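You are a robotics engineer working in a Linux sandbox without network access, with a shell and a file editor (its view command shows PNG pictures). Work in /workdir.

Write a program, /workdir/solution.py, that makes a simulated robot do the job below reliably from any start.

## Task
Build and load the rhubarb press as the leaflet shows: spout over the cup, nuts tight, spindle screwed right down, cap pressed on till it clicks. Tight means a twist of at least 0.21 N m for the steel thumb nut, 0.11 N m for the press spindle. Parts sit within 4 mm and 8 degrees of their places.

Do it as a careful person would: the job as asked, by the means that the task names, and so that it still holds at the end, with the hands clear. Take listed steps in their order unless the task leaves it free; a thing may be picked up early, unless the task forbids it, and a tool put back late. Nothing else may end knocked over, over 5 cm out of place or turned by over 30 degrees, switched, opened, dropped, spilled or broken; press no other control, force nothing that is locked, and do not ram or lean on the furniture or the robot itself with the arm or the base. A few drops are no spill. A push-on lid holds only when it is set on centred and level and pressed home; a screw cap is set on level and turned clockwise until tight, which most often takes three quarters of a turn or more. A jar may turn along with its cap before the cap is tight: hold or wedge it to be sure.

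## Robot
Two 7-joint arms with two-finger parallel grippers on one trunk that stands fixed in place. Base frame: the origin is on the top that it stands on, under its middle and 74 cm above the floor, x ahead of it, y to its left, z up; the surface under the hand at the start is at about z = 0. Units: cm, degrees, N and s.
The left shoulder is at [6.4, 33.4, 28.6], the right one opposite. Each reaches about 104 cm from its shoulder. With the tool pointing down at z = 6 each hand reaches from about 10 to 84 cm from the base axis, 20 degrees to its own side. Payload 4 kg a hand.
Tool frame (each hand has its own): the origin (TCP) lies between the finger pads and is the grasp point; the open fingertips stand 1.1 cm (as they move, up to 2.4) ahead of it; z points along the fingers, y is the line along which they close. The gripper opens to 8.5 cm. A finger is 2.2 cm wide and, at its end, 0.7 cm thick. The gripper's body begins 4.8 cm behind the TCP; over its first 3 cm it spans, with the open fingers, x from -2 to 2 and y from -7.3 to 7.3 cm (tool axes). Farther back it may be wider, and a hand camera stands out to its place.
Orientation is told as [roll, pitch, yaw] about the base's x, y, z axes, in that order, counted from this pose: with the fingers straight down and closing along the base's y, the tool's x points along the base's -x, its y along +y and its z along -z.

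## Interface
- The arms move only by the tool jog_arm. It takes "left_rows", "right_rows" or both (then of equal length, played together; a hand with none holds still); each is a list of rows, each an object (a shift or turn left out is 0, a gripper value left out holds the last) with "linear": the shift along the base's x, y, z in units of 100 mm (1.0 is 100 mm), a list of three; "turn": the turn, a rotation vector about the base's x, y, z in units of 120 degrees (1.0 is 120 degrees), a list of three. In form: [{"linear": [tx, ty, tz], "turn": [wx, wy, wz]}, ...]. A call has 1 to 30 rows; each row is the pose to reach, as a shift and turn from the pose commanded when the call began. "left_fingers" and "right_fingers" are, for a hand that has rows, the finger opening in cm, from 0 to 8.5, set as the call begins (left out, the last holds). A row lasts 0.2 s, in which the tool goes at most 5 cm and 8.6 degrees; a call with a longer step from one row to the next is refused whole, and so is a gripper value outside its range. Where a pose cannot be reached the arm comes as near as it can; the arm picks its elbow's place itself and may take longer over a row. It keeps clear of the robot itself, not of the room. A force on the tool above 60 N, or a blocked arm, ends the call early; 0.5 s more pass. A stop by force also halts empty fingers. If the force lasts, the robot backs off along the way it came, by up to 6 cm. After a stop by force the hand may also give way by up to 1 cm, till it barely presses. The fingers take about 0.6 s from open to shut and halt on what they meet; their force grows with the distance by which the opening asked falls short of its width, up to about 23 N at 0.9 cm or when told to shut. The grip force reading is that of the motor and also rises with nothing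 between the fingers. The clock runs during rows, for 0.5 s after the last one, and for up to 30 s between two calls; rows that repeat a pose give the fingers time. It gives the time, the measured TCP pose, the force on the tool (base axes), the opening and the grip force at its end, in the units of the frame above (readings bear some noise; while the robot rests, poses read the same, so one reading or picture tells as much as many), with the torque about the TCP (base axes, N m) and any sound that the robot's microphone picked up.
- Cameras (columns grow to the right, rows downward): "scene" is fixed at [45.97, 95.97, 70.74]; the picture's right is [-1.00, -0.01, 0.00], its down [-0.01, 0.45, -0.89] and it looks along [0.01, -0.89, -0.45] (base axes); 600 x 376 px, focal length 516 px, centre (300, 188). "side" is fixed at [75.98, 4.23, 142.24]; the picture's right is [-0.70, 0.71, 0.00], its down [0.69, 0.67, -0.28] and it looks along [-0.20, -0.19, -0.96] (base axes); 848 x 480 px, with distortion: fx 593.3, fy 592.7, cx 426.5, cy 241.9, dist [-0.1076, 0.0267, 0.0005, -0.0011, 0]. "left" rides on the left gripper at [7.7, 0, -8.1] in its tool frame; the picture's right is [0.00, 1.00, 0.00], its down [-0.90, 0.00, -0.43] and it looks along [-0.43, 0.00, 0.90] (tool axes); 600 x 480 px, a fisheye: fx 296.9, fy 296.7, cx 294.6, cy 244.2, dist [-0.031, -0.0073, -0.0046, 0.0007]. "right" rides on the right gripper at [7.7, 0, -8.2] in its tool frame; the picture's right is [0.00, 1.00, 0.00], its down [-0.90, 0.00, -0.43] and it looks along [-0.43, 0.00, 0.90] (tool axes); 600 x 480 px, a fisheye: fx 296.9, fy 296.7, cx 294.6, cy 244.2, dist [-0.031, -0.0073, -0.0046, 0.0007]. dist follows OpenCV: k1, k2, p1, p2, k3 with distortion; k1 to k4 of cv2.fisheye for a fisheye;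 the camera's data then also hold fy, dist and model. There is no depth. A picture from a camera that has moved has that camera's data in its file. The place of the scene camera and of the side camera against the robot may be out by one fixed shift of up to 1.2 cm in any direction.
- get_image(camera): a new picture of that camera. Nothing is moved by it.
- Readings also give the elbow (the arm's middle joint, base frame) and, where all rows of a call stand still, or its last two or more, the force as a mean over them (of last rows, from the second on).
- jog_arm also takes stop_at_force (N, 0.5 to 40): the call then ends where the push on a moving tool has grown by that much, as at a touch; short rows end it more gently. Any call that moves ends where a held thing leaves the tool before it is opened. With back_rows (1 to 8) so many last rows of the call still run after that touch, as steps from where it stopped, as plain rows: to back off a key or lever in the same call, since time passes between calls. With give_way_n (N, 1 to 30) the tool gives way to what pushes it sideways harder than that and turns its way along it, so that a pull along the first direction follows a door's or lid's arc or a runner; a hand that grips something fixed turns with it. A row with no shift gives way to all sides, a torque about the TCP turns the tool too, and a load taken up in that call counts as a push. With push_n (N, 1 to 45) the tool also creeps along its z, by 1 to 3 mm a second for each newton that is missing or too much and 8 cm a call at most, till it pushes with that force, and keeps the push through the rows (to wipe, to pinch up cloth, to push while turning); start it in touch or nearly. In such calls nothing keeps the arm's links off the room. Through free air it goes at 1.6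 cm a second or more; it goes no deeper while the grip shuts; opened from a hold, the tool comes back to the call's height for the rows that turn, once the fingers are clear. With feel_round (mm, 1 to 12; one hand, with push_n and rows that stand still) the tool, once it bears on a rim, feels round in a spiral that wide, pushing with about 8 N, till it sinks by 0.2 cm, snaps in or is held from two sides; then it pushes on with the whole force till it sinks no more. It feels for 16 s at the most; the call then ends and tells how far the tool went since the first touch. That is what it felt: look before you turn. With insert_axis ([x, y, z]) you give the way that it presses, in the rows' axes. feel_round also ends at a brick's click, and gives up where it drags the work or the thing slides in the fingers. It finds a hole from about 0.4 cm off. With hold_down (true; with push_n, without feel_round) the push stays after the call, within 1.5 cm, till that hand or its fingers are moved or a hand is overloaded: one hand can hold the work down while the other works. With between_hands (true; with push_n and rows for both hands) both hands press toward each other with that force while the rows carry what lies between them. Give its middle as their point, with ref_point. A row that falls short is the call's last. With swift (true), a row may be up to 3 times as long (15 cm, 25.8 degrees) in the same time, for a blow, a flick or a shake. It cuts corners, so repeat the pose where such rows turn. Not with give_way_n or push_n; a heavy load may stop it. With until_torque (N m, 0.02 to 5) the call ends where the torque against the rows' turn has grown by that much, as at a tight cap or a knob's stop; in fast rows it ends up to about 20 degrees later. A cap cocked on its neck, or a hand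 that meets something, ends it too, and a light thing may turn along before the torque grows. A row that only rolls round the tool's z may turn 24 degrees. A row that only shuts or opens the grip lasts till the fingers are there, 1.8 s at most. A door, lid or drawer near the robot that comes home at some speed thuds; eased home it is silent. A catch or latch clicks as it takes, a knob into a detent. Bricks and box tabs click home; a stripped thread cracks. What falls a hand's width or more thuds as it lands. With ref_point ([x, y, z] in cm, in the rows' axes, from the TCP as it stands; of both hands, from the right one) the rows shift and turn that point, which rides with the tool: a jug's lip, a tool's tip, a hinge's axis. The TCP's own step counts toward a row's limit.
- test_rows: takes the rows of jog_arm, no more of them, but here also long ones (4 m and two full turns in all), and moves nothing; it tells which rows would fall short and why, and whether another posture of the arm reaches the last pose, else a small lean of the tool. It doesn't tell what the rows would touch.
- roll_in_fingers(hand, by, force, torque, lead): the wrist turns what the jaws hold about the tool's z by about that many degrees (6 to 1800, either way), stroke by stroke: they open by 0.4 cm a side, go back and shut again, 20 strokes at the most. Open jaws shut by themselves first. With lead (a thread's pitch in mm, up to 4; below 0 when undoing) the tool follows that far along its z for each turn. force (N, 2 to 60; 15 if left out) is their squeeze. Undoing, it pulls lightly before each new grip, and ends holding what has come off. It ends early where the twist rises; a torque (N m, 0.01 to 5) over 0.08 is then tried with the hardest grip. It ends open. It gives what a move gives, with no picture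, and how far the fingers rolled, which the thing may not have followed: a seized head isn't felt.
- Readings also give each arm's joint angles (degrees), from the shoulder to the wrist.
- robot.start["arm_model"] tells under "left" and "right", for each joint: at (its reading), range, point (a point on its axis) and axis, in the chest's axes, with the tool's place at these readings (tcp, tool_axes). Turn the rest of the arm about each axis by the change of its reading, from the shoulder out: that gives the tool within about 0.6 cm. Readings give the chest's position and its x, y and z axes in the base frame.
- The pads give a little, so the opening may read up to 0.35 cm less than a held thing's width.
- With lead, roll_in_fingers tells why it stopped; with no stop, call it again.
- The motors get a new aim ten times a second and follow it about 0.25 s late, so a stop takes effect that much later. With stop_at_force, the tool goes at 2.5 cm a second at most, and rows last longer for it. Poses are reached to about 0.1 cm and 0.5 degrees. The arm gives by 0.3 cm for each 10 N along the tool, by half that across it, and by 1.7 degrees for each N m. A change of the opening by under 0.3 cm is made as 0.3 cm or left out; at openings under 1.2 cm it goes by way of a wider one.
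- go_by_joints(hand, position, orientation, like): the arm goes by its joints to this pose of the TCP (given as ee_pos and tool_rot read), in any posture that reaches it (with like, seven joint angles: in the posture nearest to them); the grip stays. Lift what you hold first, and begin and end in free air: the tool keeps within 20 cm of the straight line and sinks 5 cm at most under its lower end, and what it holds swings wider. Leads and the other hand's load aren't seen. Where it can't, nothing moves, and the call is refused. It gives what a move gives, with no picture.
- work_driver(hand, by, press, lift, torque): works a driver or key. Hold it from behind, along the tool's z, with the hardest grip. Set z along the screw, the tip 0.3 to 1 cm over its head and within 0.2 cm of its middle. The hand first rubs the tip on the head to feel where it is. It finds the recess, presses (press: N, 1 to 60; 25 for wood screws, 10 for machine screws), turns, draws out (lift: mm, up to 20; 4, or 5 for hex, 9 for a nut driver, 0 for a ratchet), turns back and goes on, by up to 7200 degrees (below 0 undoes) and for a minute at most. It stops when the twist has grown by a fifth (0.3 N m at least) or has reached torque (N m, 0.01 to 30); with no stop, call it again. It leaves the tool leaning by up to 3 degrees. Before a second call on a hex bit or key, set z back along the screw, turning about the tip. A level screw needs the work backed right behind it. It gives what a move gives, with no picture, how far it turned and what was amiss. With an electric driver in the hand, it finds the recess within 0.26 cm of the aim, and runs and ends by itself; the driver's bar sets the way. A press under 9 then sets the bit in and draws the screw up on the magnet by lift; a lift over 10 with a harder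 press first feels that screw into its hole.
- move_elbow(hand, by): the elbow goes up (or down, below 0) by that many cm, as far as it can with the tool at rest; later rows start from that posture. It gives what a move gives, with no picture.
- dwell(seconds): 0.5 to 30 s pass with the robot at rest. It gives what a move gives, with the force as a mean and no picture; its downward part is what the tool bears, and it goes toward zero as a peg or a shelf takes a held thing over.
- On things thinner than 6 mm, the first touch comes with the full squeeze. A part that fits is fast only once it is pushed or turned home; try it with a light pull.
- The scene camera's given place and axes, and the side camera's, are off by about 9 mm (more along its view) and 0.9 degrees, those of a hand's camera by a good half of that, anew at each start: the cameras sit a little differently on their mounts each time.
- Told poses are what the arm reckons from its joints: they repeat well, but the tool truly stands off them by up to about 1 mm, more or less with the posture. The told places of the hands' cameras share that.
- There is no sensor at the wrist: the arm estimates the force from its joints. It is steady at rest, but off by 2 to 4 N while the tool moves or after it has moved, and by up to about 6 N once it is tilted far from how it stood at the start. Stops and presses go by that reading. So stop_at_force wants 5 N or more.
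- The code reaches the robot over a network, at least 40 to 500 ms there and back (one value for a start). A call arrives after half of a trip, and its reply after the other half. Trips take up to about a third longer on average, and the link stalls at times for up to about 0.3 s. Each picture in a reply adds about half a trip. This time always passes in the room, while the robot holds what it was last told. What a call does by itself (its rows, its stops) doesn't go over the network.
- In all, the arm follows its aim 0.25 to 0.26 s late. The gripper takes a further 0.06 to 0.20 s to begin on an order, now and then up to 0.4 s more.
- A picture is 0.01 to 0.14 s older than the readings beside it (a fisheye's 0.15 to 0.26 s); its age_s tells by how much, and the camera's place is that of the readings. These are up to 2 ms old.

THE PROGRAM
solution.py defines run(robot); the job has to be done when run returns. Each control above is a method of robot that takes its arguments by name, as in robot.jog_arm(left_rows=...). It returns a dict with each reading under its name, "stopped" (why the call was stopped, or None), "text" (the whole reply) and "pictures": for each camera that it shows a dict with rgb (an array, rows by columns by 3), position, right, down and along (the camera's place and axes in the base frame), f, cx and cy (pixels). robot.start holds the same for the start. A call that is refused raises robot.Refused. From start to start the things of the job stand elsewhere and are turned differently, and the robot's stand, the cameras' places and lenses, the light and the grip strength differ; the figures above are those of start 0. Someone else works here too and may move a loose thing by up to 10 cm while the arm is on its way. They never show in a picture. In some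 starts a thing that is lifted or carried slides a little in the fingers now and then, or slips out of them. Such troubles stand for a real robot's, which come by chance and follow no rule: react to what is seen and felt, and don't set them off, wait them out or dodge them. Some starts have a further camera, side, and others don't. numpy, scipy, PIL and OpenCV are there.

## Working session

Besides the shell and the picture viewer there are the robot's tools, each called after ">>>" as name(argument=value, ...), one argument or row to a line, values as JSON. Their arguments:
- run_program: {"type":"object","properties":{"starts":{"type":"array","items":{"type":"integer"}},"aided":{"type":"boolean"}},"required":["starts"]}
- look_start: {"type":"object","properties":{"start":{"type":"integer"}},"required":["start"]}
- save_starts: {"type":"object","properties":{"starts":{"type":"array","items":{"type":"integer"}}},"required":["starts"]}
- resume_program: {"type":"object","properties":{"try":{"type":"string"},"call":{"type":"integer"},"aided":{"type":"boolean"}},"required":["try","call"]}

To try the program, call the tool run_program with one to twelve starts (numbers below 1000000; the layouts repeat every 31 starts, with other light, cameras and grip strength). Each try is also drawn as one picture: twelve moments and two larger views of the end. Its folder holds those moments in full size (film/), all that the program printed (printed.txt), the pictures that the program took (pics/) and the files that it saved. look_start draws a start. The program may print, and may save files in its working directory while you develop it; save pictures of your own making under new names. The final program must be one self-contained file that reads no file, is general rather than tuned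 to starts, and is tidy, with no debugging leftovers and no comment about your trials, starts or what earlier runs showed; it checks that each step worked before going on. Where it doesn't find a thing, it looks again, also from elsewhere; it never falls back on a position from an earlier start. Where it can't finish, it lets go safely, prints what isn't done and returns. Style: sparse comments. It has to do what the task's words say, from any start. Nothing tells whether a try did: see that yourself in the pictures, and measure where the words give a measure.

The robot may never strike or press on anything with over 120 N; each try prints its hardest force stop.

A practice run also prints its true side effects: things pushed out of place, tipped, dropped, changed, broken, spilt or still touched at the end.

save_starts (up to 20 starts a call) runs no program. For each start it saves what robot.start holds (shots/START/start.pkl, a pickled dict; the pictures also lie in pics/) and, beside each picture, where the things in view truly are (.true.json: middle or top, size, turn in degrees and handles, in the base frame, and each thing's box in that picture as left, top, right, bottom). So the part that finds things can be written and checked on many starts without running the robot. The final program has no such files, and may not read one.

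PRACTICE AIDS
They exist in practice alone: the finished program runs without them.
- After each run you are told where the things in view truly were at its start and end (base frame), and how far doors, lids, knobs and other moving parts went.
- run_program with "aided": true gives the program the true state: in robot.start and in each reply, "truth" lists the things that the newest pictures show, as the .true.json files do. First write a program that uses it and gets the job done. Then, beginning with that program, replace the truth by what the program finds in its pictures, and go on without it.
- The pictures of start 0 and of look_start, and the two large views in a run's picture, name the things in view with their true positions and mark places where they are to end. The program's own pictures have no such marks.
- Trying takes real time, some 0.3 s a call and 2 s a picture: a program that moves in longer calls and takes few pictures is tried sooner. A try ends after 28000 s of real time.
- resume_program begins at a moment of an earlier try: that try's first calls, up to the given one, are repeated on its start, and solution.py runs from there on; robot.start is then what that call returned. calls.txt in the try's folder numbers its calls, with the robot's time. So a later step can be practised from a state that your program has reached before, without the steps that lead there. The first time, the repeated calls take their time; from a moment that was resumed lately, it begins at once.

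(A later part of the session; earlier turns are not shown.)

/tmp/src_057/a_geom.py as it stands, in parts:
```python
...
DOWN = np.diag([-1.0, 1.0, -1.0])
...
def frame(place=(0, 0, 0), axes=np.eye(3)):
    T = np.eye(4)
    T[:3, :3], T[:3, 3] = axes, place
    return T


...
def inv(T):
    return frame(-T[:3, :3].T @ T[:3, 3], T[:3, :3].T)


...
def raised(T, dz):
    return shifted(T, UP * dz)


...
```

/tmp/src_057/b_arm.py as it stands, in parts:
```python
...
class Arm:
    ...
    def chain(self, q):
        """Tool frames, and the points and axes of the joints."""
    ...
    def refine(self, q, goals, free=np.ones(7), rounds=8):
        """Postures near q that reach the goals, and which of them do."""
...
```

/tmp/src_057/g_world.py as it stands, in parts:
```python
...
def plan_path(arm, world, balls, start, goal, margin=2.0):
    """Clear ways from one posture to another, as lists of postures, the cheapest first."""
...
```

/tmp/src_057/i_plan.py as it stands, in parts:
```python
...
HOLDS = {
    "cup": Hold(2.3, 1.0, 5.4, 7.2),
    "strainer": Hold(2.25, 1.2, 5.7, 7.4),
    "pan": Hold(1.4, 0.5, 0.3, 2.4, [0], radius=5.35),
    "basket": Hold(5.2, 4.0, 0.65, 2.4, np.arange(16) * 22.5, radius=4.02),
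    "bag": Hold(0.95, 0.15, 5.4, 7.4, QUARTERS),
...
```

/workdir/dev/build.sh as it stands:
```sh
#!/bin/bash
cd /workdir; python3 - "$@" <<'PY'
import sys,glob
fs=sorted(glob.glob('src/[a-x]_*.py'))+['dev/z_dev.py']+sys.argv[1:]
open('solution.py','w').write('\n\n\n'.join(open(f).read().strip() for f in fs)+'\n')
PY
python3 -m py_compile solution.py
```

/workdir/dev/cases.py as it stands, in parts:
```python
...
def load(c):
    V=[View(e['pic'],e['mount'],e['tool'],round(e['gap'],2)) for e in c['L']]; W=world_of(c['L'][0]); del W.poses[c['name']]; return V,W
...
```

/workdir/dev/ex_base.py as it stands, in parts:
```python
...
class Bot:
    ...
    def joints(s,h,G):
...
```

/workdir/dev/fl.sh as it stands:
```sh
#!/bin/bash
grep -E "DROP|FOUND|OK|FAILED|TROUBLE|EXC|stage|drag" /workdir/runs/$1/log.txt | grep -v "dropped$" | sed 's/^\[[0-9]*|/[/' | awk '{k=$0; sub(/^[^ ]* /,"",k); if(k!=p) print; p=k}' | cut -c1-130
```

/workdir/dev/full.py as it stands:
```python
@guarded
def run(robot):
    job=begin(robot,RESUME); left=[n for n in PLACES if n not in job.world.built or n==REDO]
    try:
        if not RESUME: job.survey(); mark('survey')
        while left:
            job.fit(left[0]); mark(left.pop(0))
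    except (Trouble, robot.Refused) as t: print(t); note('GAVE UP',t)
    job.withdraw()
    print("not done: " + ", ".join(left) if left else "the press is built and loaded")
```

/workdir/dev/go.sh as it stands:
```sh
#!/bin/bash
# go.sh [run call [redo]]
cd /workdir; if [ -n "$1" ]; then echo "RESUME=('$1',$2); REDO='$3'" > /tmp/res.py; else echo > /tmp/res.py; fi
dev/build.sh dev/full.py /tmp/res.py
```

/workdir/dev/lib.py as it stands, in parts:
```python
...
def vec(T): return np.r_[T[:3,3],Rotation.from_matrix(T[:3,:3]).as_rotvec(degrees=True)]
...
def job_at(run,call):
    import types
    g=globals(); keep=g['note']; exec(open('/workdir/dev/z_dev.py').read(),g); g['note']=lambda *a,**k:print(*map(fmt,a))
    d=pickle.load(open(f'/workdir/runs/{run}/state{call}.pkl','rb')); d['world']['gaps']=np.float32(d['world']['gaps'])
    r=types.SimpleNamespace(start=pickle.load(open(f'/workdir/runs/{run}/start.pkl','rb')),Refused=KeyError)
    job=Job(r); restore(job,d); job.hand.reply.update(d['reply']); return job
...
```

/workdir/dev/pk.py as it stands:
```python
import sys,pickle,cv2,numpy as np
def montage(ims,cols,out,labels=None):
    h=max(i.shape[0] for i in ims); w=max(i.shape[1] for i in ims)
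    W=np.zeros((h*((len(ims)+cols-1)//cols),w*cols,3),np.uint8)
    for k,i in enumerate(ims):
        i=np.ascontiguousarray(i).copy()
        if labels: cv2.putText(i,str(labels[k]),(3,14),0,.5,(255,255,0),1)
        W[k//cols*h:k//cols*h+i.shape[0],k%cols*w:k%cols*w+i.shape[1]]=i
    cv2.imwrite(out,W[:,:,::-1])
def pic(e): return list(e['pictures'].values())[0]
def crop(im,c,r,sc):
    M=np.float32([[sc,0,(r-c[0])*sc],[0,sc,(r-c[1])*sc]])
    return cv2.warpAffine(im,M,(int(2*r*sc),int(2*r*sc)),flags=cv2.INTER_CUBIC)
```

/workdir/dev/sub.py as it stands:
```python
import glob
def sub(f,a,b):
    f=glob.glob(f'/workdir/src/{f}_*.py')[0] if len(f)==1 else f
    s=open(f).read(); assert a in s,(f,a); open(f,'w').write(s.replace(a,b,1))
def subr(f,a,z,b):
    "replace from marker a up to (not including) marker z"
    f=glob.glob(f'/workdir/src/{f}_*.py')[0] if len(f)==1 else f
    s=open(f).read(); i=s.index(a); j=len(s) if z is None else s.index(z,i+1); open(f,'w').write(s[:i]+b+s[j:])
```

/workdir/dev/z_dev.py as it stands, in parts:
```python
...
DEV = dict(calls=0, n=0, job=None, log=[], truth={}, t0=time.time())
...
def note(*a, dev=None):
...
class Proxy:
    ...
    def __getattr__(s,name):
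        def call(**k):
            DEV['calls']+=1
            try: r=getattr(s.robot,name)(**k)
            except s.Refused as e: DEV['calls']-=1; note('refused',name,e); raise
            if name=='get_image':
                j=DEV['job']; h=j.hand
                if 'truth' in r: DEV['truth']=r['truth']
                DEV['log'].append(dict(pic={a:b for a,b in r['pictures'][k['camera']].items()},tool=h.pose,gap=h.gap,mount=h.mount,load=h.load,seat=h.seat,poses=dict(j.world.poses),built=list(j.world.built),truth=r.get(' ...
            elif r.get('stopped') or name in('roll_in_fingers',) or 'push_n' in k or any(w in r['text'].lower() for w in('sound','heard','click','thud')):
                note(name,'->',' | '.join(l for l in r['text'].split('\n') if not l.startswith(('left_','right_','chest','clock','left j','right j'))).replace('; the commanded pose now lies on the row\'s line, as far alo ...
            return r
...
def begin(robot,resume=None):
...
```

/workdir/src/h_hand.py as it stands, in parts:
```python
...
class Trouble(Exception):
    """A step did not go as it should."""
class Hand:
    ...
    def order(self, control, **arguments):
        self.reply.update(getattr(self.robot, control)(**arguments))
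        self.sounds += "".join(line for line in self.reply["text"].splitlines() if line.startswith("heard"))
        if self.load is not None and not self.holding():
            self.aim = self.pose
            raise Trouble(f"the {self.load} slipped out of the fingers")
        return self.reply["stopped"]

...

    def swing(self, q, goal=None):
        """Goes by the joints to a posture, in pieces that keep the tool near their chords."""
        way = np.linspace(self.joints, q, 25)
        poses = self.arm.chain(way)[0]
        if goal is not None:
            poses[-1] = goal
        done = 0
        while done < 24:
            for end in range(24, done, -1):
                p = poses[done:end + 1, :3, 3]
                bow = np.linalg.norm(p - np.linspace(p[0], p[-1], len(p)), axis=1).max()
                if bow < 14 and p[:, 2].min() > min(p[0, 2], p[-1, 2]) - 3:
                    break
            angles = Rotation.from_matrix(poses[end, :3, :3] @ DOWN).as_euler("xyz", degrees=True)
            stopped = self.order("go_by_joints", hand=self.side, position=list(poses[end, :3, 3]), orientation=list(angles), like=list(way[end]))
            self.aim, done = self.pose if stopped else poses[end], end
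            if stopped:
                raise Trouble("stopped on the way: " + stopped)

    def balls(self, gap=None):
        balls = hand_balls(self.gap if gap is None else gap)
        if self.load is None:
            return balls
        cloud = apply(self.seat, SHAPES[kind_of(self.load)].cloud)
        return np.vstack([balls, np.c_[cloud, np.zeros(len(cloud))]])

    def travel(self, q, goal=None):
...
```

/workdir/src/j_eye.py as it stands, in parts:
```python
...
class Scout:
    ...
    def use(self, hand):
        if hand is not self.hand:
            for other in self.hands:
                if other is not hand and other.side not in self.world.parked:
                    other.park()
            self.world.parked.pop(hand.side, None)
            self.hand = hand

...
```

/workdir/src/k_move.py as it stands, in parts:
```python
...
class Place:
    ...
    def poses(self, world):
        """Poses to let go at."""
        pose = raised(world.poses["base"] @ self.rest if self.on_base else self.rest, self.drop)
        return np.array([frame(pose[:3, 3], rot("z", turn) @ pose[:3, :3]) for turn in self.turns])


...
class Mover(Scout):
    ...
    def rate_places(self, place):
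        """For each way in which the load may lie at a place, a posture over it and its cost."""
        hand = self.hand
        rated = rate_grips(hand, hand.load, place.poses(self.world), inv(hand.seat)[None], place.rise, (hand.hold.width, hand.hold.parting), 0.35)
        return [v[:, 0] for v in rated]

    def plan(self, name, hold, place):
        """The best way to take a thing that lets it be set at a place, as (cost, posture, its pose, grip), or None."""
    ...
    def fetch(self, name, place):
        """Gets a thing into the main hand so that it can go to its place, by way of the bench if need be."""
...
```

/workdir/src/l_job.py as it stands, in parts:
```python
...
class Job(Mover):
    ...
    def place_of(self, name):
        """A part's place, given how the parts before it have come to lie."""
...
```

>>> run_program(
  starts=[144,146,147,148,149,150],
)

```text
start 144: the program ran to its end; ended at 1505 s after 575 calls; force stops 0; side effects: none; picture: runs/061_start144/film.png
truly, at the start (base frame, cm): press base middle [54.1, -35.7, 9.2], turned 135.0 degrees; juice cup middle [55.5, -14.0, 1.8], turned -130.0 degrees; juice strainer middle [61.9, -20.5, 1.3], turned 34.0 degrees; juice pan middle [74.4, -42.2, 1.1], turned 133.0 degrees; press basket middle [86.0, -52.5, 2.9], turned 136.0 degrees; rhubarb pulp bag middle [64.9, -52.4, 0.9], turned -146.0 degrees; drain disc middle [72.5, -72.9, 0.5], turned 132.0 degrees; rhubarb pulp bag middle [63.0, -67.5, 0.9], turned -121.0 degrees; press plate middle [55.8, -56.9, 1.4], turned -62.0 degrees; press beam middle [29.6, -10.9, 0.9], turned -129.0 degrees; press handle middle [23.3, -27.7, 0.7], turned 40.0 degrees; steel thumb nut middle [46.8, -22.9, 0.8],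 turned 66.0 degrees; steel thumb nut middle [40.0, -42.5, 0.8], turned 116.0 degrees; press spindle middle [42.3, -19.8, 1.4], turned 43.0 degrees; spindle cap middle [29.4, 0.9, 0.9], turned -137.0 degrees; rhubarb press leaflet middle [30.5, -57.3, 13.3], turned 141.0 degrees
truly, at the end (base frame, cm): press base middle [54.1, -35.7, 9.2], turned 135.0 degrees; juice cup middle [58.3, -31.6, 2.8], turned -130.0 degrees; juice strainer middle [58.4, -31.6, 4.1], turned 34.0 degrees; juice pan middle [52.5, -37.3, 6.7], turned 137.0 degrees; press basket middle [51.5, -38.2, 8.9], turned 91.0 degrees; rhubarb pulp bag middle [51.5, -38.2, 6.9], turned -135.0 degrees; drain disc middle [51.6, -38.1, 8.2], turned -130.0 degrees; rhubarb pulp bag middle [51.6, -38.2, 9.6], turned -135.0 degrees; press plate middle [51.6, -38.2, 11.9], turned -32.0 degrees; press beam middle [51.6, -38.2, 16.7], turned 135.0 degrees; press handle middle [51.6, -38.2, 19.7], turned -51.0 degrees; steel thumb nut middle [57.5, -44.1, 18.4], turned -23.0 degrees; steel thumb nut middle [45.7, -32.3, 18.4], turned 94.0 degrees; press spindle middle [51.6, -38.2, 17.4], turned 40.0 degrees; spindle cap middle [51.6, -38.2, 21.2], turned 88.0 degrees
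disc: the disc slipped out of the fingers
the press is built and loaded

start 146: the program ran to its end; ended at 1408 s after 539 calls; force stops 0; side effects: none; picture: runs/061_start146/film.png
truly, at the start (base frame, cm): press base middle [52.2, -35.0, 9.2], turned 136.0 degrees; juice cup middle [55.5, -14.5, 1.8], turned 97.0 degrees; juice strainer middle [32.5, -28.7, 1.3], turned -175.0 degrees; juice pan middle [77.0, -41.7, 1.1], turned 137.0 degrees; press basket middle [82.3, -55.7, 2.9], turned 111.0 degrees; rhubarb pulp bag middle [46.0, -52.4, 0.9], turned -145.0 degrees; drain disc middle [74.9, -64.1, 0.5], turned -140.0 degrees; rhubarb pulp bag middle [68.5, -50.6, 0.9], turned 50.0 degrees; press plate middle [57.1, -55.1, 1.4], turned 113.0 degrees; press beam middle [19.0, -12.6, 0.9], turned 138.0 degrees; press handle middle [37.2, -42.2, 0.7], turned 112.0 degrees; steel thumb nut middle [45.0, -17.5, 0.8], turned -180.0 degrees; steel thumb nut middle [42.5, -22.9, 0.8], turned 148.0 degrees; press spindle middle [41.0, -8.7, 1.4], turned -5.0 degrees; spindle cap middle [31.6, -10.1, 0.9], turned 109.0 degrees; rhubarb press leaflet middle [28.7, -60.9, 13.3], turned 142.0 degrees
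truly, at the end (base frame, cm): press base middle [52.2, -35.0, 9.2], turned 136.0 degrees; juice cup middle [56.4, -30.8, 2.8], turned 98.0 degrees; juice strainer middle [56.4, -30.8, 4.1], turned -87.0 degrees; juice pan middle [50.6, -36.6, 6.7], turned 137.0 degrees; press basket middle [49.7, -37.5, 8.9], turned -180.0 degrees; rhubarb pulp bag middle [49.6, -37.4, 9.6], turned -134.0 degrees; drain disc middle [49.7, -37.4, 8.2], turned -65.0 degrees; rhubarb pulp bag middle [49.8, -37.6, 6.9], turned 46.0 degrees; press plate middle [49.8, -37.5, 11.9], turned 144.0 degrees; press beam middle [49.7, -37.5, 16.7], turned -44.0 degrees; press handle middle [49.7, -37.5, 19.7], turned 93.0 degrees; steel thumb nut middle [55.7, -43.3, 18.4], turned 150.0 degrees; steel thumb nut middle [43.8, -31.7, 18.4], turned 90.0 degrees; press spindle middle [49.7, -37.5, 17.4], turned -86.0 degrees; spindle cap middle [49.7, -37.5, 21.2], turned 97.0 degrees
strainer: not where they were: strainer
the press is built and loaded

start 147: the program ran to its end; ended at 1475 s after 518 calls; force stops 0; side effects: none; picture: runs/061_start147/film.png
truly, at the start (base frame, cm): press base middle [33.5, -62.1, 9.2], turned 94.0 degrees; juice cup middle [48.3, -59.3, 1.8], turned -92.0 degrees; juice strainer middle [50.4, -69.7, 1.3], turned -91.0 degrees; juice pan middle [45.7, -82.9, 1.1], turned 78.0 degrees; press basket middle [38.5, -97.3, 2.9], turned 1.0 degrees; rhubarb pulp bag middle [16.5, -64.1, 0.9], turned -66.0 degrees; drain disc middle [27.3, -85.8, 0.5], turned 107.0 degrees; rhubarb pulp bag middle [21.1, -94.7, 0.9], turned -160.0 degrees; press plate middle [16.9, -73.9, 1.4], turned -173.0 degrees; press beam middle [39.1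, -21.3, 0.9], turned -130.0 degrees; press handle middle [21.6, -45.5, 0.7], turned -159.0 degrees; steel thumb nut middle [40.6, -45.3, 0.8], turned -11.0 degrees; steel thumb nut middle [33.7, -43.6, 0.8], turned 79.0 degrees; press spindle middle [24.0, -31.4, 1.4], turned 141.0 degrees; spindle cap middle [48.5, -34.7, 0.9], turned -81.0 degrees; rhubarb press leaflet middle [-0.5, -61.3, 13.3], turned 93.0 degrees
truly, at the end (base frame, cm): press base middle [33.5, -62.1, 9.2], turned 94.0 degrees; juice cup middle [39.4, -61.7, 2.8], turned -117.0 degrees; juice strainer middle [39.5, -61.7, 4.1], turned -102.0 degrees; juice pan middle [31.3, -62.3, 6.7], turned 95.0 degrees; press basket middle [29.9, -62.3, 8.9], turned 71.0 degrees; rhubarb pulp bag middle [30.0, -62.3, 6.9], turned -86.0 degrees; drain disc middle [30.0, -62.3, 8.2], turned 159.0 degrees; rhubarb pulp bag middle [29.9, -62.3, 9.6], turned -176.0 degrees; press plate middle [30.0, -62.4, 11.9], turned -168.0 degrees; press beam middle [30.0, -62.3, 16.7], turned 95.0 degrees; press handle middle [29.9, -62.3, 19.7], turned -175.0 degrees; steel thumb nut middle [30.6, -70.6, 18.4], turned -75.0 degrees; steel thumb nut middle [29.3, -54.1, 18.4], turned -16.0 degrees; press spindle middle [30.0, -62.3, 17.4], turned 95.0 degrees; spindle cap middle [30.0, -62.3, 21.2], turned -138.0 degrees
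the press is built and loaded

start 148: the program ran to its end; ended at 1472 s after 559 calls; force stops 0; side effects: none; picture: runs/061_start148/film.png
truly, at the start (base frame, cm): press base middle [22.5, -42.2, 9.2], turned -178.0 degrees; juice cup middle [35.9, -27.0, 1.8], turned -27.0 degrees; juice strainer middle [36.3, -13.4, 1.3], turned -41.0 degrees; juice pan middle [33.0, -62.9, 1.1], turned 91.0 degrees; press basket middle [39.5, -76.4, 2.9], turned -79.0 degrees; rhubarb pulp bag middle [6.7, -51.6, 0.9], turned 156.0 degrees; drain disc middle [23.5, -75.6, 0.5], turned -23.0 degrees; rhubarb pulp bag middle [38.6, -45.9, 0.9], turned -138.0 degrees; press plate middle [10.7, -60.8, 1.4], turned -82.0 degrees; press beam middle [17.1, 3.0, 0.9], turned -110.0 degrees; press handle middle [7.7, -13.6, 0.7], turned 91.0 degrees; steel thumb nut middle [24.6, -24.1, 0.8], turned -121.0 degrees; steel thumb nut middle [17.5, -19.4, 0.8], turned -117.0 degrees; press spindle middle [26.7, -16.2, 4.2], turned 95.0 degrees; spindle cap middle [24.9, 1.5, 0.9], turned -172.0 degrees; tart middle [59.8, 3.5, 1.9], turned 0.0 degrees
truly, at the end (base frame, cm): press base middle [22.5, -42.2, 9.2], turned -178.0 degrees; juice cup middle [22.3, -36.2, 2.8], turned 21.0 degrees; juice strainer middle [22.3, -36.2, 4.1], turned -112.0 degrees; juice pan middle [22.6, -44.4, 6.7], turned -177.0 degrees; press basket middle [22.6, -45.7, 8.9], turned -156.0 degrees; rhubarb pulp bag middle [22.8, -45.7, 9.6], turned -88.0 degrees; drain disc middle [22.7, -45.8, 8.2], turned 10.0 degrees; rhubarb pulp bag middle [22.6, -45.8, 6.9], turned -178.0 degrees; press plate middle [22.7, -45.8, 11.9], turned -95.0 degrees; press beam middle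 [22.6, -45.7, 16.7], turned -178.0 degrees; press handle middle [22.6, -45.7, 19.7], turned -86.0 degrees; steel thumb nut middle [30.9, -45.4, 18.4], turned -167.0 degrees; steel thumb nut middle [14.3, -46.0, 18.4], turned 138.0 degrees; press spindle middle [22.6, -45.7, 17.4], turned -88.0 degrees; spindle cap middle [22.6, -45.7, 21.2], turned 101.0 degrees
strainer: not where they were: strainer, spindle
the press is built and loaded

start 149: the program ran to its end; ended at 1524 s after 549 calls; force stops 0; side effects: none; picture: runs/061_start149/film.png
truly, at the start (base frame, cm): press base middle [50.9, -24.4, 9.2], turned 57.0 degrees; juice cup middle [42.9, -8.5, 1.8], turned 141.0 degrees; juice strainer middle [40.3, 3.2, 1.3], turned -163.0 degrees; juice pan middle [68.0, -34.7, 1.1], turned 133.0 degrees; press basket middle [78.7, -42.1, 2.9], turned 139.0 degrees; rhubarb pulp bag middle [58.4, -47.9, 0.9], turned -133.0 degrees; drain disc middle [63.8, -58.3, 0.5], turned 62.0 degrees; rhubarb pulp bag middle [37.4, -43.0, 0.9], turned 12.0 degrees; press plate middle [47.3, -52.5, 1.4], turned 76.0 degrees; press beam middle [17.0, -4.5, 0.9], turned -110.0 degrees; press handle middle [26.6, -28.9, 0.7], turned 109.0 degrees; steel thumb nut middle [34.1, -16.8, 0.8], turned 123.0 degrees; steel thumb nut middle [30.4, -21.9, 0.8], turned 141.0 degrees; press spindle middle [32.6, -6.5, 4.2], turned 114.0 degrees; spindle cap middle [34.5, 8.9, 0.9], turned 47.0 degrees; rhubarb press leaflet middle [32.4, -62.5, 13.3], turned 139.0 degrees
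truly, at the end (base frame, cm): press base middle [50.9, -24.4, 9.2], turned 57.0 degrees; juice cup middle [56.1, -27.6, 2.8], turned 154.0 degrees; juice strainer middle [56.0, -27.5, 4.1], turned 164.0 degrees; juice pan middle [49.1, -23.2, 6.7], turned 58.0 degrees; press basket middle [48.1, -22.6, 8.9], turned 125.0 degrees; rhubarb pulp bag middle [48.0, -22.5, 6.9], turned -124.0 degrees; drain disc middle [48.0, -22.5, 8.2], turned 153.0 degrees; rhubarb pulp bag middle [48.0, -22.5, 9.6], turned 57.0 degrees; press plate middle [48.1, -22.6, 11.9], turned 88.0 degrees; press beam middle [48.0, -22.5, 16.7], turned -122.0 degrees; press handle middle [48.0, -22.5, 19.7], turned -107.0 degrees; steel thumb nut middle [52.5, -15.5, 18.4], turned 135.0 degrees; steel thumb nut middle [43.5, -29.5, 18.4], turned 99.0 degrees; press spindle middle [48.0, -22.5, 17.4], turned 73.0 degrees; spindle cap middle [48.0, -22.5, 21.2], turned -15.0 degrees
nut1: the fingers got no proper hold of the nut1
nut1: not where they were: nut1
the press is built and loaded

start 150: the program ran to its end; ended at 1652 s after 794 calls; force stops 0; side effects: none; picture: runs/061_start150/film.png
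truly, at the start (base frame, cm): press base middle [54.1, -35.7, 9.2], turned 135.0 degrees; juice cup middle [52.7, -13.3, 1.8], turned 108.0 degrees; juice strainer middle [63.1, -22.8, 1.3], turned -75.0 degrees; juice pan middle [75.8, -43.5, 1.1], turned 137.0 degrees; press basket middle [87.8, -50.0, 2.9], turned 143.0 degrees; rhubarb pulp bag middle [67.7, -54.2, 0.9], turned -137.0 degrees; drain disc middle [73.0, -61.3, 0.5], turned 164.0 degrees; rhubarb pulp bag middle [64.0, -70.3, 0.9], turned -33.0 degrees; press plate middle [57.5, -58.7, 1.4], turned 38.0 degrees; press beam middle [31.7, 1.9, 0.9], turned -45.0 degrees; press handle middle [23.5, -19.9, 0.7], turned -36.0 degrees; steel thumb nut middle [44.5, -23.7, 0.8], turned 127.0 degrees; steel thumb nut middle [33.8, -38.9, 0.8], turned -145.0 degrees; press spindle middle [44.0, -8.7, 1.4], turned 45.0 degrees; spindle cap middle [43.6, 1.8, 0.9], turned 107.0 degrees; rhubarb press leaflet middle [30.9, -61.6, 13.3], turned 131.0 degrees
truly, at the end (base frame, cm): press base middle [54.1, -35.7, 9.2], turned 135.0 degrees; juice cup middle [58.3, -31.4, 2.8], turned 108.0 degrees; juice strainer middle [58.3, -31.4, 4.1], turned -104.0 degrees; juice pan middle [52.6, -37.3, 6.7], turned 136.0 degrees; press basket middle [51.6, -38.1, 8.9], turned 180.0 degrees; rhubarb pulp bag middle [51.6, -38.1, 6.9], turned -135.0 degrees; drain disc middle [51.6, -38.2, 8.2], turned 134.0 degrees; rhubarb pulp bag middle [51.6, -38.2, 9.6], turned -45.0 degrees; press plate middle [51.6, -38.2, 11.9], turned 68.0 degrees; press beam middle [51.6, -38.2, 16.7], turned -45.0 degrees; press handle middle [51.7, -38.2, 19.7], turned 34.0 degrees; steel thumb nut middle [57.5, -44.0, 18.4], turned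 102.0 degrees; steel thumb nut middle [45.8, -32.3, 18.4], turned -170.0 degrees; press spindle middle [51.6, -38.2, 17.4], turned 34.0 degrees; spindle cap middle [51.6, -38.2, 21.2], turned 136.0 degrees
spindle: no way leads to the spindle's place
spindle: no way leads to the spindle's place
spindle: no way leads to the spindle's place
spindle: no way leads to the spindle's place
spindle: no way leads to the spindle's place
spindle: no way leads to the spindle's place
spindle: no way leads to the spindle's place
spindle: no way leads to the spindle's place
spindle: no way leads to the spindle's place
the press is built and loaded
```

```bash
cd /workdir && n=$(grep -n "MARK nut2" runs/061_start150/log.txt | cut -d: -f1); tail -n +$n runs/061_start150/log.txt | sed -E 's/ +/ /g' | grep -v -E "check|lowered|jog_arm|seat|gripped|load|rests|search" | cut -c1-250 | head -50; ls runs/061_start150 | grep -v fit
```

```text
[394|p72] MARK nut2 768 s
[394|p72] ways spindle (46, 35)
[407|p74] refused go_by_joints it found no way there; nothing moved
[408|p74] refused go_by_joints it found no way there; nothing moved
[408|p74] refused go_by_joints it found no way there; nothing moved
[408|p74] refused go_by_joints it found no way there; nothing moved
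[408|p74] refused go_by_joints it found no way there; nothing moved
[408|p74] refused go_by_joints it found no way there; nothing moved
[409|p74] refused go_by_joints it found no way there; nothing moved
[409|p74] refused go_by_joints it found no way there; nothing moved
[409|p74] refused go_by_joints it found no way there; nothing moved
[409|p74] refused go_by_joints it found no way there; nothing moved
[409|p74] refused go_by_joints it found no way there; nothing moved
[409|p74] refused go_by_joints it found no way there; nothing moved
[409|p74] refused go_by_joints it found no way there; nothing moved
[409|p74] refused go_by_joints it found no way there; nothing moved
[409|p74] refused go_by_joints it found no way there; nothing moved
[409|p74] refused go_by_joints it found no way there; nothing moved
[409|p74] refused go_by_joints it found no way there; nothing moved
[409|p74] refused go_by_joints it found no way there; nothing moved
[409|p74] refused go_by_joints it found no way there; nothing moved
[409|p74] refused go_by_joints it found no way there; nothing moved
[409|p74] refused go_by_joints it found no way there; nothing moved
[409|p74] refused go_by_joints it found no way there; nothing moved
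[409|p74] refused go_by_joints it found no way there; nothing moved
[409|p74] refused go_by_joints it found no way there; nothing moved
[409|p74] TROUBLE spindle no way leads to the spindle's place
[410|p74] refused go_by_joints it found no way there; nothing moved
[410|p74] refused go_by_joints it found no way there; nothing moved
[410|p74] refused go_by_joints it found no way there; nothing moved
[410|p74] refused go_by_joints it found no way there; nothing moved
[410|p74] refused go_by_joints it found no way there; nothing moved
[410|p74] refused go_by_joints it found no way there; nothing moved
[410|p74] refused go_by_joints it found no way there; nothing moved
[410|p74] refused go_by_joints it found no way there; nothing moved
[410|p74] refused go_by_joints it found no way there; nothing moved
[410|p74] refused go_by_joints it found no way there; nothing moved
[410|p74] refused go_by_joints it found no way there; nothing moved
[410|p74] refused go_by_joints it found no way there; nothing moved
[410|p74] refused go_by_joints it found no way there; nothing moved
[410|p74] refused go_by_joints it found no way there; nothing moved
[410|p74] refused go_by_joints it found no way there; nothing moved
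[410|p74] refused go_by_joints it found no way there; nothing moved
[410|p74] refused go_by_joints it found no way there; nothing moved
[410|p74] refused go_by_joints it found no way there; nothing moved
[410|p74] refused go_by_joints it found no way there; nothing moved
[411|p74] refused go_by_joints it found no way there; nothing moved
[412|p74] refused go_by_joints it found no way there; nothing moved
[412|p74] refused go_by_joints it found no way there; nothing moved
[412|p74] refused go_by_joints it found no way there; nothing moved
calls.txt
film
film.png
log.txt
pics
printed.txt
solution.py
start.pkl
state119.pkl
state147.pkl
state175.pkl
state203.pkl
state230.pkl
state260.pkl
state287.pkl
state340.pkl
state38.pkl
state394.pkl
state501.pkl
state537.pkl
state572.pkl
state65.pkl
state92.pkl
views.pkl
```

```bash
cd /workdir && n=$(grep -n "MARK nut2" runs/061_start150/log.txt | cut -d: -f1); tail -n +$n runs/061_start150/log.txt | sed -E 's/ +/ /g' | grep -v -E "check|lowered|jog_arm|seat|gripped|load|rests|search" | sed 's/^\[[0-9]*|/[/' | uniq -c | cut -c1-150 | head -60; awk 'NR>=398 && NR<=425' runs/061_start150/calls.txt | cut -c1-260; grep -E "refused" -c runs/06*/log.txt runs/05[0-3]*/log.txt | grep -v ':0'
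```

```text
      1 [p72] MARK nut2 768 s
      1 [p72] ways spindle (46, 35)
     24 [p74] refused go_by_joints it found no way there; nothing moved
      1 [p74] TROUBLE spindle no way leads to the spindle's place
     24 [p74] refused go_by_joints it found no way there; nothing moved
      1 [p74] TROUBLE spindle no way leads to the spindle's place
     24 [p74] refused go_by_joints it found no way there; nothing moved
      1 [p74] TROUBLE spindle no way leads to the spindle's place
     24 [p74] refused go_by_joints it found no way there; nothing moved
      1 [p74] TROUBLE spindle no way leads to the spindle's place
     24 [p74] refused go_by_joints it found no way there; nothing moved
      1 [p74] TROUBLE spindle no way leads to the spindle's place
     24 [p74] refused go_by_joints it found no way there; nothing moved
      1 [p74] TROUBLE spindle no way leads to the spindle's place
     24 [p74] refused go_by_joints it found no way there; nothing moved
      1 [p74] TROUBLE spindle no way leads to the spindle's place
     24 [p74] refused go_by_joints it found no way there; nothing moved
      1 [p74] TROUBLE spindle no way leads to the spindle's place
     24 [p74] refused go_by_joints it found no way there; nothing moved
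      1 [p74] TROUBLE spindle no way leads to the spindle's place
      1 [p79] ways spindle (60, 29)
      3 [p81] refused go_by_joints it found no way there; nothing moved
      1 [p82]#71 anchor 0.83 0.27 [ 0.05 -0.05 0.01 -0. -0. -0.41]
      1 [p85]#74 anchor 0.78 0.27 [ 0.04 0. 0. 0. -0. -0.03]
      1 [p85] roll_in_fingers -> fingers rolled: 720.0 | strokes: 5
      1 [p85] rolled 720.00 0.66 0.01 -146.60
      1 [p85] roll_in_fingers -> fingers rolled: 720.0 | strokes: 5
      1 [p85] rolled 720.00 0.31 -0.08 -147.50
      1 [p85] roll_in_fingers -> fingers rolled: 684.0 | strokes: 6 | stopped: the twist at the wrist rose to the torque asked for
      1 [p85] rolled 684.00 the twist at the wrist rose to the torque asked for 0.00 0.18 -92.40
      1 [p85] roll_in_fingers -> fingers rolled: 2.0 | strokes: 2 | stopped: the twist at the wrist rose to the torque asked for
      1 [p85] rolled 2.00 the twist at the wrist rose to the torque asked for 0.00 -0.04 -95.50
      1 [p88]#75 measure spindle 0.66 [-0.04 0.02 13.59] -101.41
      1 [p88] MARK spindle 1145 s
      1 [p88] ways handle (62, 20)
      1 [p91]#78 anchor 0.83 0.37 [-0.05 0.03 0. 0. -0. 0.08]
      1 [p95]#80 measure handle 0.70 [-0.06 -0.02 19.11] 78.66
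      1 [p95] MARK handle 1179 s
      1 [p95] ways cap (21, 0)
      1 [p97] inland cap 2.86 15.81
      1 [p98]#83 anchor 0.75 0.31 [ 0.01 -0.01 0. -0. 0. 0.02]
      1 [p102]#85 measure cap 0.83 [-0.02 -0.03 20.37] 75.00
      1 [p102] MARK cap 1211 s
398 1036.4 s go_by_joints
399 1037.6 s dwell
400 1037.9 s get_image
401 1039.0 s go_by_joints
402 1042.6 s jog_arm
403 1044.3 s jog_arm
404 1045.6 s dwell
405 1045.8 s get_image
406 1047.4 s jog_arm
407 1049.2 s go_by_joints
408 1052.1 s go_by_joints
409 1057.7 s go_by_joints
410 1065.8 s jog_arm
411 1074.2 s go_by_joints
412 1076.1 s go_by_joints
413 1085.7 s go_by_joints
414 1095.9 s go_by_joints
415 1098.2 s go_by_joints
416 1100.8 s go_by_joints
417 1111.5 s go_by_joints
418 1113.4 s go_by_joints
419 1126.1 s go_by_joints
420 1140.7 s go_by_joints
421 1145.7 s go_by_joints
422 1148.5 s go_by_joints
423 1159.4 s go_by_joints
424 1161.2 s go_by_joints
425 1163.6 s go_by_joints
runs/061_start150/log.txt:219
runs/050_start72/log.txt:6
runs/051_start78/log.txt:3
runs/052_start83/log.txt:1
runs/053_start84/log.txt:2
runs/053_start92/log.txt:5
```

```bash
cd /workdir && cat > /tmp/t.py <<'E'
exec(open('/workdir/dev/lib.py').read())
job=job_at('061_start150',394); h=job.hand; W=job.world
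place=job.place_of('spindle'); way=job.plan('spindle',HOLDS['spindle'],place)
print('pick q',way[1], 'tool',(way[2]@way[3])[:3,3])
L=pickle.load(open('runs/061_start150/views.pkl','rb'))
for i in range(72,83): print(i,L[i]['call'],L[i]['load'],vec(L[i]['tool']@frame(axes=DOWN)))
h.load,h.hold,h.seat='spindle',HOLDS['spindle'],inv(way[3]); W.poses.pop('spindle')
h.reply[h.side+'_finger_gap']=2.96
q,c=job.rate_places(place); c=c+0.08*np.abs(q-way[1]).max(1)
for i in np.argsort(c)[:8]:
    p=next(plan_path(h.arm,W,h.balls(),way[1],q[i]),None) if np.isfinite(c[i]) else None
    print(round(c[i],1),q[i].round()); 
    if p and i==np.argsort(c)[0]: 
        for v in p: print('    via',v.round(),h.arm.chain(v)[0][0][:3,3])
print(h.arm.low,h.arm.high)
E
python3 /tmp/t.py; grep -B1 -A1 refused runs/05[0-3]*/log.txt | cut -c1-170 | head -30
```

```text
pick q [ 13.71  28.58  -8.08 138.77  36.27 -22.45  -7.7 ] tool [ 42.74 -10.03   2.83]
72 400 None [  42.7   -10.04    9.82   39.87   18.68 -125.06]
73 405 spindle [  42.7   -10.14    2.83   40.17   18.4  -126.  ]
74 430 spindle [  54.54  -54.63    9.83   50.24    6.88 -156.9 ]
75 437 None [ 54.54 -51.48  21.56 -26.26  15.34 117.98]
76 440 None [ 56.96 -56.61  10.82   7.17  -5.64 104.81]
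77 444 None [ 54.04 -54.68  10.83   0.94  -7.77  15.17]
78 447 None [  62.06  -52.89   15.86  -11.28   -1.17 -164.86]
79 452 None [  54.8   -54.51    9.91   42.05    5.42 -160.27]
80 457 spindle [  54.75  -54.52    2.96   42.78    4.61 -162.51]
81 463 spindle [ 50.7  -38.9   27.3   13.71 -46.45  27.69]
82 467 spindle [ 50.91 -37.23  24.34 -19.74 -46.18 -46.68]
19.1 [ 16.  10.  -3. 118.  57.  46.  77.]
    via [ 14.  23.  -8. 137.  51. -18. -24.] [ 42.74 -10.03  12.83]
    via [ 16.   7.  -3. 115.  52.  49.  84.] [ 50.99 -37.49  30.44]
    via [ 16.  10.  -3. 118.  57.  46.  77.] [ 50.99 -37.49  27.44]
19.3 [ 20.  16.  -2. 110.  51.  59.  69.]
19.9 [-33.  16.   2. 111. -52.  58. -69.]
20.2 [-34.  22.   1. 100. -46.  70. -63.]
20.3 [ 21.  23.  -1. 100.  45.  70.  63.]
20.3 [-29.   9.   3. 119. -58.  45. -78.]
20.5 [-24.   4.   0. 126. 120. -29.  89.]
21.1 [-33.  29.   1.  89. -40.  81. -57.]
[-175.  -40. -175.    2. -175. -117. -175.] [175. 126. 175. 145. 175. 117. 175.]
runs/050_start72/log.txt-[367|p84]#67 seat spindle 0.50 [-0.12 -0.01 -0.01 -0.   -0.01 -0.79]
runs/050_start72/log.txt:[369|p84] refused go_by_joints it found no way there; nothing moved
runs/050_start72/log.txt:[369|p84] refused go_by_joints it found no way there; nothing moved
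runs/050_start72/log.txt:[369|p84] refused go_by_joints it found no way there; nothing moved
runs/050_start72/log.txt:[370|p84] refused go_by_joints it found no way there; nothing moved
runs/050_start72/log.txt:[370|p84] refused go_by_joints it found no way there; nothing moved
runs/050_start72/log.txt:[370|p84] refused go_by_joints it found no way there; nothing moved
runs/050_start72/log.txt-[373|p85]#68 load spindle 0.45 -0.28 0.58 False
--
runs/051_start78/log.txt-[290|p74]#67 seat nut1 0.55 [ 0.01  0.01 -0.   -0.   -0.    0.  ]
runs/051_start78/log.txt:[292|p74] refused go_by_joints it found no way there; nothing moved
runs/051_start78/log.txt:[293|p74] refused go_by_joints it found no way there; nothing moved
runs/051_start78/log.txt:[293|p74] refused go_by_joints it found no way there; nothing moved
runs/051_start78/log.txt-[295|p75]#68 load nut1 0.56 0.02 0.78 [ 0.32 -0.03 -0.03 -0.   -1.18  0.08]
--
runs/052_start83/log.txt:[5|p0] refused go_by_joints it found no way there; nothing moved
runs/052_start83/log.txt-[5|p0] EXC Refused('it found no way there; nothing moved') _answer:53 < call:67 < call:2167 < order:1070 < swing:1128 < run:2211
--
runs/053_start84/log.txt-[406|p74]#70 seat spindle 0.55 [-0.01  0.06 -0.    0.   -0.    0.31]
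runs/053_start84/log.txt:[407|p74] refused go_by_joints it found no way there; nothing moved
runs/053_start84/log.txt:[408|p74] refused go_by_joints it found no way there; nothing moved
runs/053_start84/log.txt-[412|p75]#71 load spindle 0.44 0.00 0.45 False
--
runs/053_start92/log.txt-[479|p88]#85 seat spindle 0.50 [-0.07  0.04 -0.01 -0.   -0.   -0.46]
runs/053_start92/log.txt:[480|p88] refused go_by_joints it found no way there; nothing moved
runs/053_start92/log.txt:[480|p88] refused go_by_joints it found no way there; nothing moved
runs/053_start92/log.txt:[481|p88] refused go_by_joints it found no way there; nothing moved
runs/053_start92/log.txt:[482|p88] refused go_by_joints it found no way there; nothing moved
runs/053_start92/log.txt:[482|p88] refused go_by_joints it found no way there; nothing moved
runs/053_start92/log.txt-[486|p89]#86 load spindle 0.51 -0.13 0.55 False
```

```bash
cd /workdir && cat > dev/ref.py <<'E'
@guarded
def run(robot):
    job=begin(robot); h=job.hands[1]; job.use(h)
    def go(q,tag=''):
        T=h.arm.chain(q)[0][0]; a=Rotation.from_matrix(T[:3,:3]@DOWN).as_euler('xyz',degrees=True); q0=h.joints; t0=h.reply['clock']
        try: h.order('go_by_joints',hand=h.side,position=list(T[:3,3]),orientation=list(a),like=list(q)); print(tag,'ok',q0.round(),'->',h.joints.round(),'want',np.round(q),round(h.reply['clock']-t0,1)); return True
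        except robot.Refused as e: print(tag,'REFUSED',q0.round(),'want',np.round(q)); return False
    A=np.array([14,23,-8,137,51,-18,-24.]); B=np.array([16,7,-3,115,52,49,84.])
    up=h.arm.refine([A],raised(h.arm.chain(A)[0][0],22)[None])[0][0]
    go(up,'up'); go(A,'A')
    if go(B,'whole'): go(A,'back')
    for n in (2,4,8):
        done=0
        for t in np.linspace(0,1,n+1)[1:]:
            if not go(A+t*(B-A),f'{t}'): break
            done=t
        if done==1: go(A,'whole back'); break
        if done: go(A,'back')
    P=h.arm.chain(np.linspace(A,B,9))[0]; print(P[:,:3,3].T)
E
dev/build.sh dev/ref.py
```

```text
(no output)
```

>>> run_program(
  starts=[150],
  aided=true,
)

```text
start 150: the program ran to its end; ended at 47 s after 9 calls; force stops 0; side effects: none; picture: runs/062_start150/film.png
truly, at the start (base frame, cm): press base middle [54.1, -35.7, 9.2], turned 135.0 degrees; juice cup middle [52.7, -13.3, 1.8], turned 108.0 degrees; juice strainer middle [63.1, -22.8, 1.3], turned -75.0 degrees; juice pan middle [75.8, -43.5, 1.1], turned 137.0 degrees; press basket middle [87.8, -50.0, 2.9], turned 143.0 degrees; rhubarb pulp bag middle [67.7, -54.2, 0.9], turned -137.0 degrees; drain disc middle [73.0, -61.3, 0.5], turned 164.0 degrees; rhubarb pulp bag middle [64.0, -70.3, 0.9], turned -33.0 degrees; press plate middle [57.5, -58.7, 1.4], turned 38.0 degrees; press beam middle [31.7, 1.9, 0.9], turned -45.0 degrees; press handle middle [23.5, -19.9, 0.7], turned -36.0 degrees; steel thumb nut middle [44.5, -23.7, 0.8], turned 127.0 degrees; steel thumb nut middle [33.8, -38.9, 0.8], turned -145.0 degrees; press spindle middle [44.0, -8.7, 1.4], turned 45.0 degrees; spindle cap middle [43.6, 1.8, 0.9], turned 107.0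 degrees; rhubarb press leaflet middle [30.9, -61.6, 13.3], turned 131.0 degrees
truly, at the end (base frame, cm): press base middle [54.1, -35.7, 9.2], turned 135.0 degrees; juice cup middle [52.7, -13.3, 1.8], turned 108.0 degrees; juice strainer middle [63.1, -22.8, 1.3], turned -75.0 degrees; juice pan middle [75.8, -43.5, 1.1], turned 137.0 degrees; press basket middle [87.8, -50.0, 2.9], turned 143.0 degrees; rhubarb pulp bag middle [67.7, -54.2, 0.9], turned -137.0 degrees; drain disc middle [73.0, -61.3, 0.5], turned 164.0 degrees; rhubarb pulp bag middle [64.0, -70.3, 0.9], turned -33.0 degrees; press plate middle [57.5, -58.7, 1.4], turned 38.0 degrees; press beam middle [31.7, 1.9, 0.9], turned -45.0 degrees; press handle middle [23.5, -19.9, 0.7], turned -36.0 degrees; steel thumb nut middle [44.5, -23.7, 0.8], turned 127.0 degrees; steel thumb nut middle [33.8, -38.9, 0.8], turned -145.0 degrees; press spindle middle [44.0, -8.7, 1.4], turned 45.0 degrees; spindle cap middle [43.6, 1.8, 0.9], turned 107.0 degrees; spindle holder middle [37.5, -16.2, 2.3], turned 135.0 degrees
up ok [   7.    9.   37.   89.   -6.   84. -150.] -> [ -78.    8. -104.  112.  -12.   38.   33.] want [ -83.    7. -108.  112.  -15.   39.   36.] 10.2
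A ok [ -78.    8. -104.  112.  -12.   38.   33.] -> [ 11.  23. -12. 137.  48. -16. -22.] want [ 14.  23.  -8. 137.  51. -18. -24.] 5.4
whole ok [ 11.  23. -12. 137.  48. -16. -22.] -> [ 12.   7.  -7. 115.  52.  50.  84.] want [ 16.   7.  -3. 115.  52.  49.  84.] 6.4
back ok [ 12.   7.  -7. 115.  52.  50.  84.] -> [ 12.  23. -10. 137.  50. -18. -22.] want [ 14.  23.  -8. 137.  51. -18. -24.] 6.3
0.5 ok [ 12.  23. -10. 137.  50. -18. -22.] -> [ 14.  15.  -7. 126.  51.  16.  31.] want [ 15.  15.  -6. 126.  52.  16.  30.] 3.5
1.0 ok [ 14.  15.  -7. 126.  51.  16.  31.] -> [ 13.   7.  -7. 115.  52.  50.  84.] want [ 16.   7.  -3. 115.  52.  49.  84.] 3.6
whole back ok [ 13.   7.  -7. 115.  52.  50.  84.] -> [ 12.  23. -10. 137.  49. -18. -22.] want [ 14.  23.  -8. 137.  51. -18. -24.] 6.3
[[ 42.79  45.15  47.31  49.17  50.63  51.61  52.03  51.85  51.03]
 [ -9.54 -12.64 -15.94 -19.41 -22.96 -26.55 -30.11 -33.56 -36.86]
 [ 12.83  13.35  14.46  16.12  18.3   20.92  23.9   27.17  30.62]]
```

```bash
cd /workdir && python3 - <<'E'
s=open('dev/z_dev.py').read()
s=s.replace("note('refused',name,e); raise","note('refused',name,str(e)[:24],DEV['job'].hand.joints.round() if DEV['job'].hand else '',np.round(k.get('like',0)),np.round(k.get('position',0))); raise")
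open('dev/z_dev.py','w').write(s)
E
cat > dev/ref.py <<'E'
RESUME=('061_start150',394)
@guarded
def run(robot):
    job=begin(robot,RESUME); h=job.hand; W=job.world
    def go(q,tag=''):
        T=h.arm.chain(q)[0][0]; a=Rotation.from_matrix(T[:3,:3]@DOWN).as_euler('xyz',degrees=True); q0=h.joints; t0=h.reply['clock']
        try: h.order('go_by_joints',hand=h.side,position=list(T[:3,3]),orientation=list(a),like=list(q)); print(tag,'ok',q0.round(),'->',h.joints.round(),'want',np.round(q),round(h.reply['clock']-t0,1)); return True
        except robot.Refused as e: print(tag,'REFUSED',q0.round(),'want',np.round(q),T[:3,3].round()); return False
    place=job.place_of('spindle'); job.fetch('spindle',place)
    q,c=job.rate_places(place); c=c+0.08*np.abs(q-h.joints).max(1); i=np.argmin(c)
    for via in next(plan_path(h.arm,W,h.balls(),h.joints,q[i])):
        if go(via,'via'): continue
        A=h.joints; P=h.arm.chain(np.linspace(A,via,9))[0]; print(P[:,:3,3].T.round())
        for t in (.75,.5,.25,.12):
            if go(A+t*(via-A),f'{t}'): break
        if not go(via,'rest'):
            A=h.joints
            for t in np.linspace(0,1,9)[1:]: 
                if not go(A+t*(via-A),f'step {t}'): break
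E
dev/build.sh dev/ref.py
```

```text
(no output)
```

>>> resume_program(
  try="061_start150",
  call=394,
)

```text
start 150: the program ran to its end; ended at 1060 s after 18 calls; force stops 0; side effects: pr spindle is still touched; picture: runs/063_start150/film.png
truly, at the start (base frame, cm): press base middle [54.1, -35.7, 9.2], turned 135.0 degrees; juice cup middle [52.7, -13.3, 1.8], turned 108.0 degrees; juice strainer middle [63.1, -22.8, 1.3], turned -75.0 degrees; juice pan middle [75.8, -43.5, 1.1], turned 137.0 degrees; press basket middle [87.8, -50.0, 2.9], turned 143.0 degrees; rhubarb pulp bag middle [67.7, -54.2, 0.9], turned -137.0 degrees; drain disc middle [73.0, -61.3, 0.5], turned 164.0 degrees; rhubarb pulp bag middle [64.0, -70.3, 0.9], turned -33.0 degrees; press plate middle [57.5, -58.7, 1.4], turned 38.0 degrees; press beam middle [31.7, 1.9, 0.9], turned -45.0 degrees; press handle middle [23.5, -19.9, 0.7], turned -36.0 degrees; steel thumb nut middle [44.5, -23.7, 0.8], turned 127.0 degrees; steel thumb nut middle [33.8, -38.9, 0.8], turned -145.0 degrees; press spindle middle [44.0, -8.7, 1.4], turned 45.0 degrees; spindle cap middle [43.6, 1.8, 0.9], turned 107.0 degrees; rhubarb press leaflet middle [30.9, -61.6, 13.3], turned 131.0 degrees
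truly, at the end (base frame, cm): press base middle [54.1, -35.7, 9.2], turned 135.0 degrees; juice cup middle [58.3, -31.4, 2.8], turned 108.0 degrees; juice strainer middle [58.3, -31.4, 4.1], turned -104.0 degrees; juice pan middle [52.6, -37.3, 6.7], turned 136.0 degrees; press basket middle [51.6, -38.1, 8.9], turned 180.0 degrees; rhubarb pulp bag middle [51.6, -38.1, 6.9], turned -135.0 degrees; drain disc middle [51.6, -38.2, 8.2], turned 134.0 degrees; rhubarb pulp bag middle [51.6, -38.2, 9.6], turned -45.0 degrees; press plate middle [51.6, -38.2, 11.9], turned 68.0 degrees; press beam middle [51.6, -38.2, 16.7], turned -45.0 degrees; press handle middle [23.5, -19.9, 0.7], turned -36.0 degrees; steel thumb nut middle [57.5, -44.0, 18.4], turned 102.0 degrees; steel thumb nut middle [45.7, -32.3, 18.4], turned -170.0 degrees; press spindle middle [51.9, -38.1, 25.3], turned 113.0 degrees; spindle cap middle [43.6, 1.8, 0.9], turned 107.0 degrees; spindle holder middle [37.5, -16.2, 2.3], turned 135.0 degrees
via ok [ 11.  29. -11. 139.  36. -22.  -6.] -> [ 10.  23. -12. 137.  51. -16. -22.] want [ 11.  23. -11. 137.  52. -17. -23.] 1.8
via REFUSED [ 10.  23. -12. 137.  51. -16. -22.] want [ 20.  15.  -2. 105.  48.  63.  76.] [ 51. -37.  30.]
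[[ 43.  46.  48.  50.  52.  53.  53.  53.  51.]
 [-10. -14. -17. -21. -25. -28. -31. -35. -37.]
 [ 13.  13.  14.  15.  17.  20.  23.  27.  30.]]
0.75 REFUSED [ 10.  23. -12. 137.  51. -16. -22.] want [ 17.  17.  -4. 113.  49.  43.  51.] [ 53. -31.  23.]
0.5 ok [ 10.  23. -12. 137.  51. -16. -22.] -> [ 14.  19.  -8. 121.  50.  24.  27.] want [ 15.  19.  -7. 121.  50.  24.  27.] 5.8
rest ok [ 14.  19.  -8. 121.  50.  24.  27.] -> [ 19.  15.  -3. 105.  48.  64.  76.] want [ 20.  15.  -2. 105.  48.  63.  76.] 3.6
via ok [ 19.  15.  -3. 105.  48.  64.  76.] -> [ 20.  17.  -2. 109.  51.  60.  71.] want [ 20.  17.  -2. 109.  51.  60.  71.] 1.1
```

```bash
cd /workdir && python3 - <<'E'
import sys; sys.path.insert(0,'dev')
from sub import *
subr('h','''    def swing(self''','''    def balls(self''','''    def swing(self, q, goal=None):
        """Goes by the joints to a posture, in pieces that keep the tool near their chords; a piece that is refused is halved."""
        way = np.linspace(self.joints, q, 25)
        poses = self.arm.chain(way)[0]
        if goal is not None:
            poses[-1] = goal
        done, farthest = 0, 24
        while done < 24:
            for end in range(farthest, done, -1):
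                p = poses[done:end + 1, :3, 3]
                bow = np.linalg.norm(p - np.linspace(p[0], p[-1], len(p)), axis=1).max()
                if bow < 14 and p[:, 2].min() > min(p[0, 2], p[-1, 2]) - 3:
                    break
            angles = Rotation.from_matrix(poses[end, :3, :3] @ DOWN).as_euler("xyz", degrees=True)
            try:
                stopped = self.order("go_by_joints", hand=self.side, position=list(poses[end, :3, 3]), orientation=list(angles), like=list(way[end]))
            except self.robot.Refused:
                if end - done < 3:
                    raise
                farthest = (done + end) // 2
                continue
            self.aim, done, farthest = self.pose if stopped else poses[end], end, 24
            if stopped:
                raise Trouble("stopped on the way: " + stopped)

''')
E
dev/go.sh
```

```text
(no output)
```

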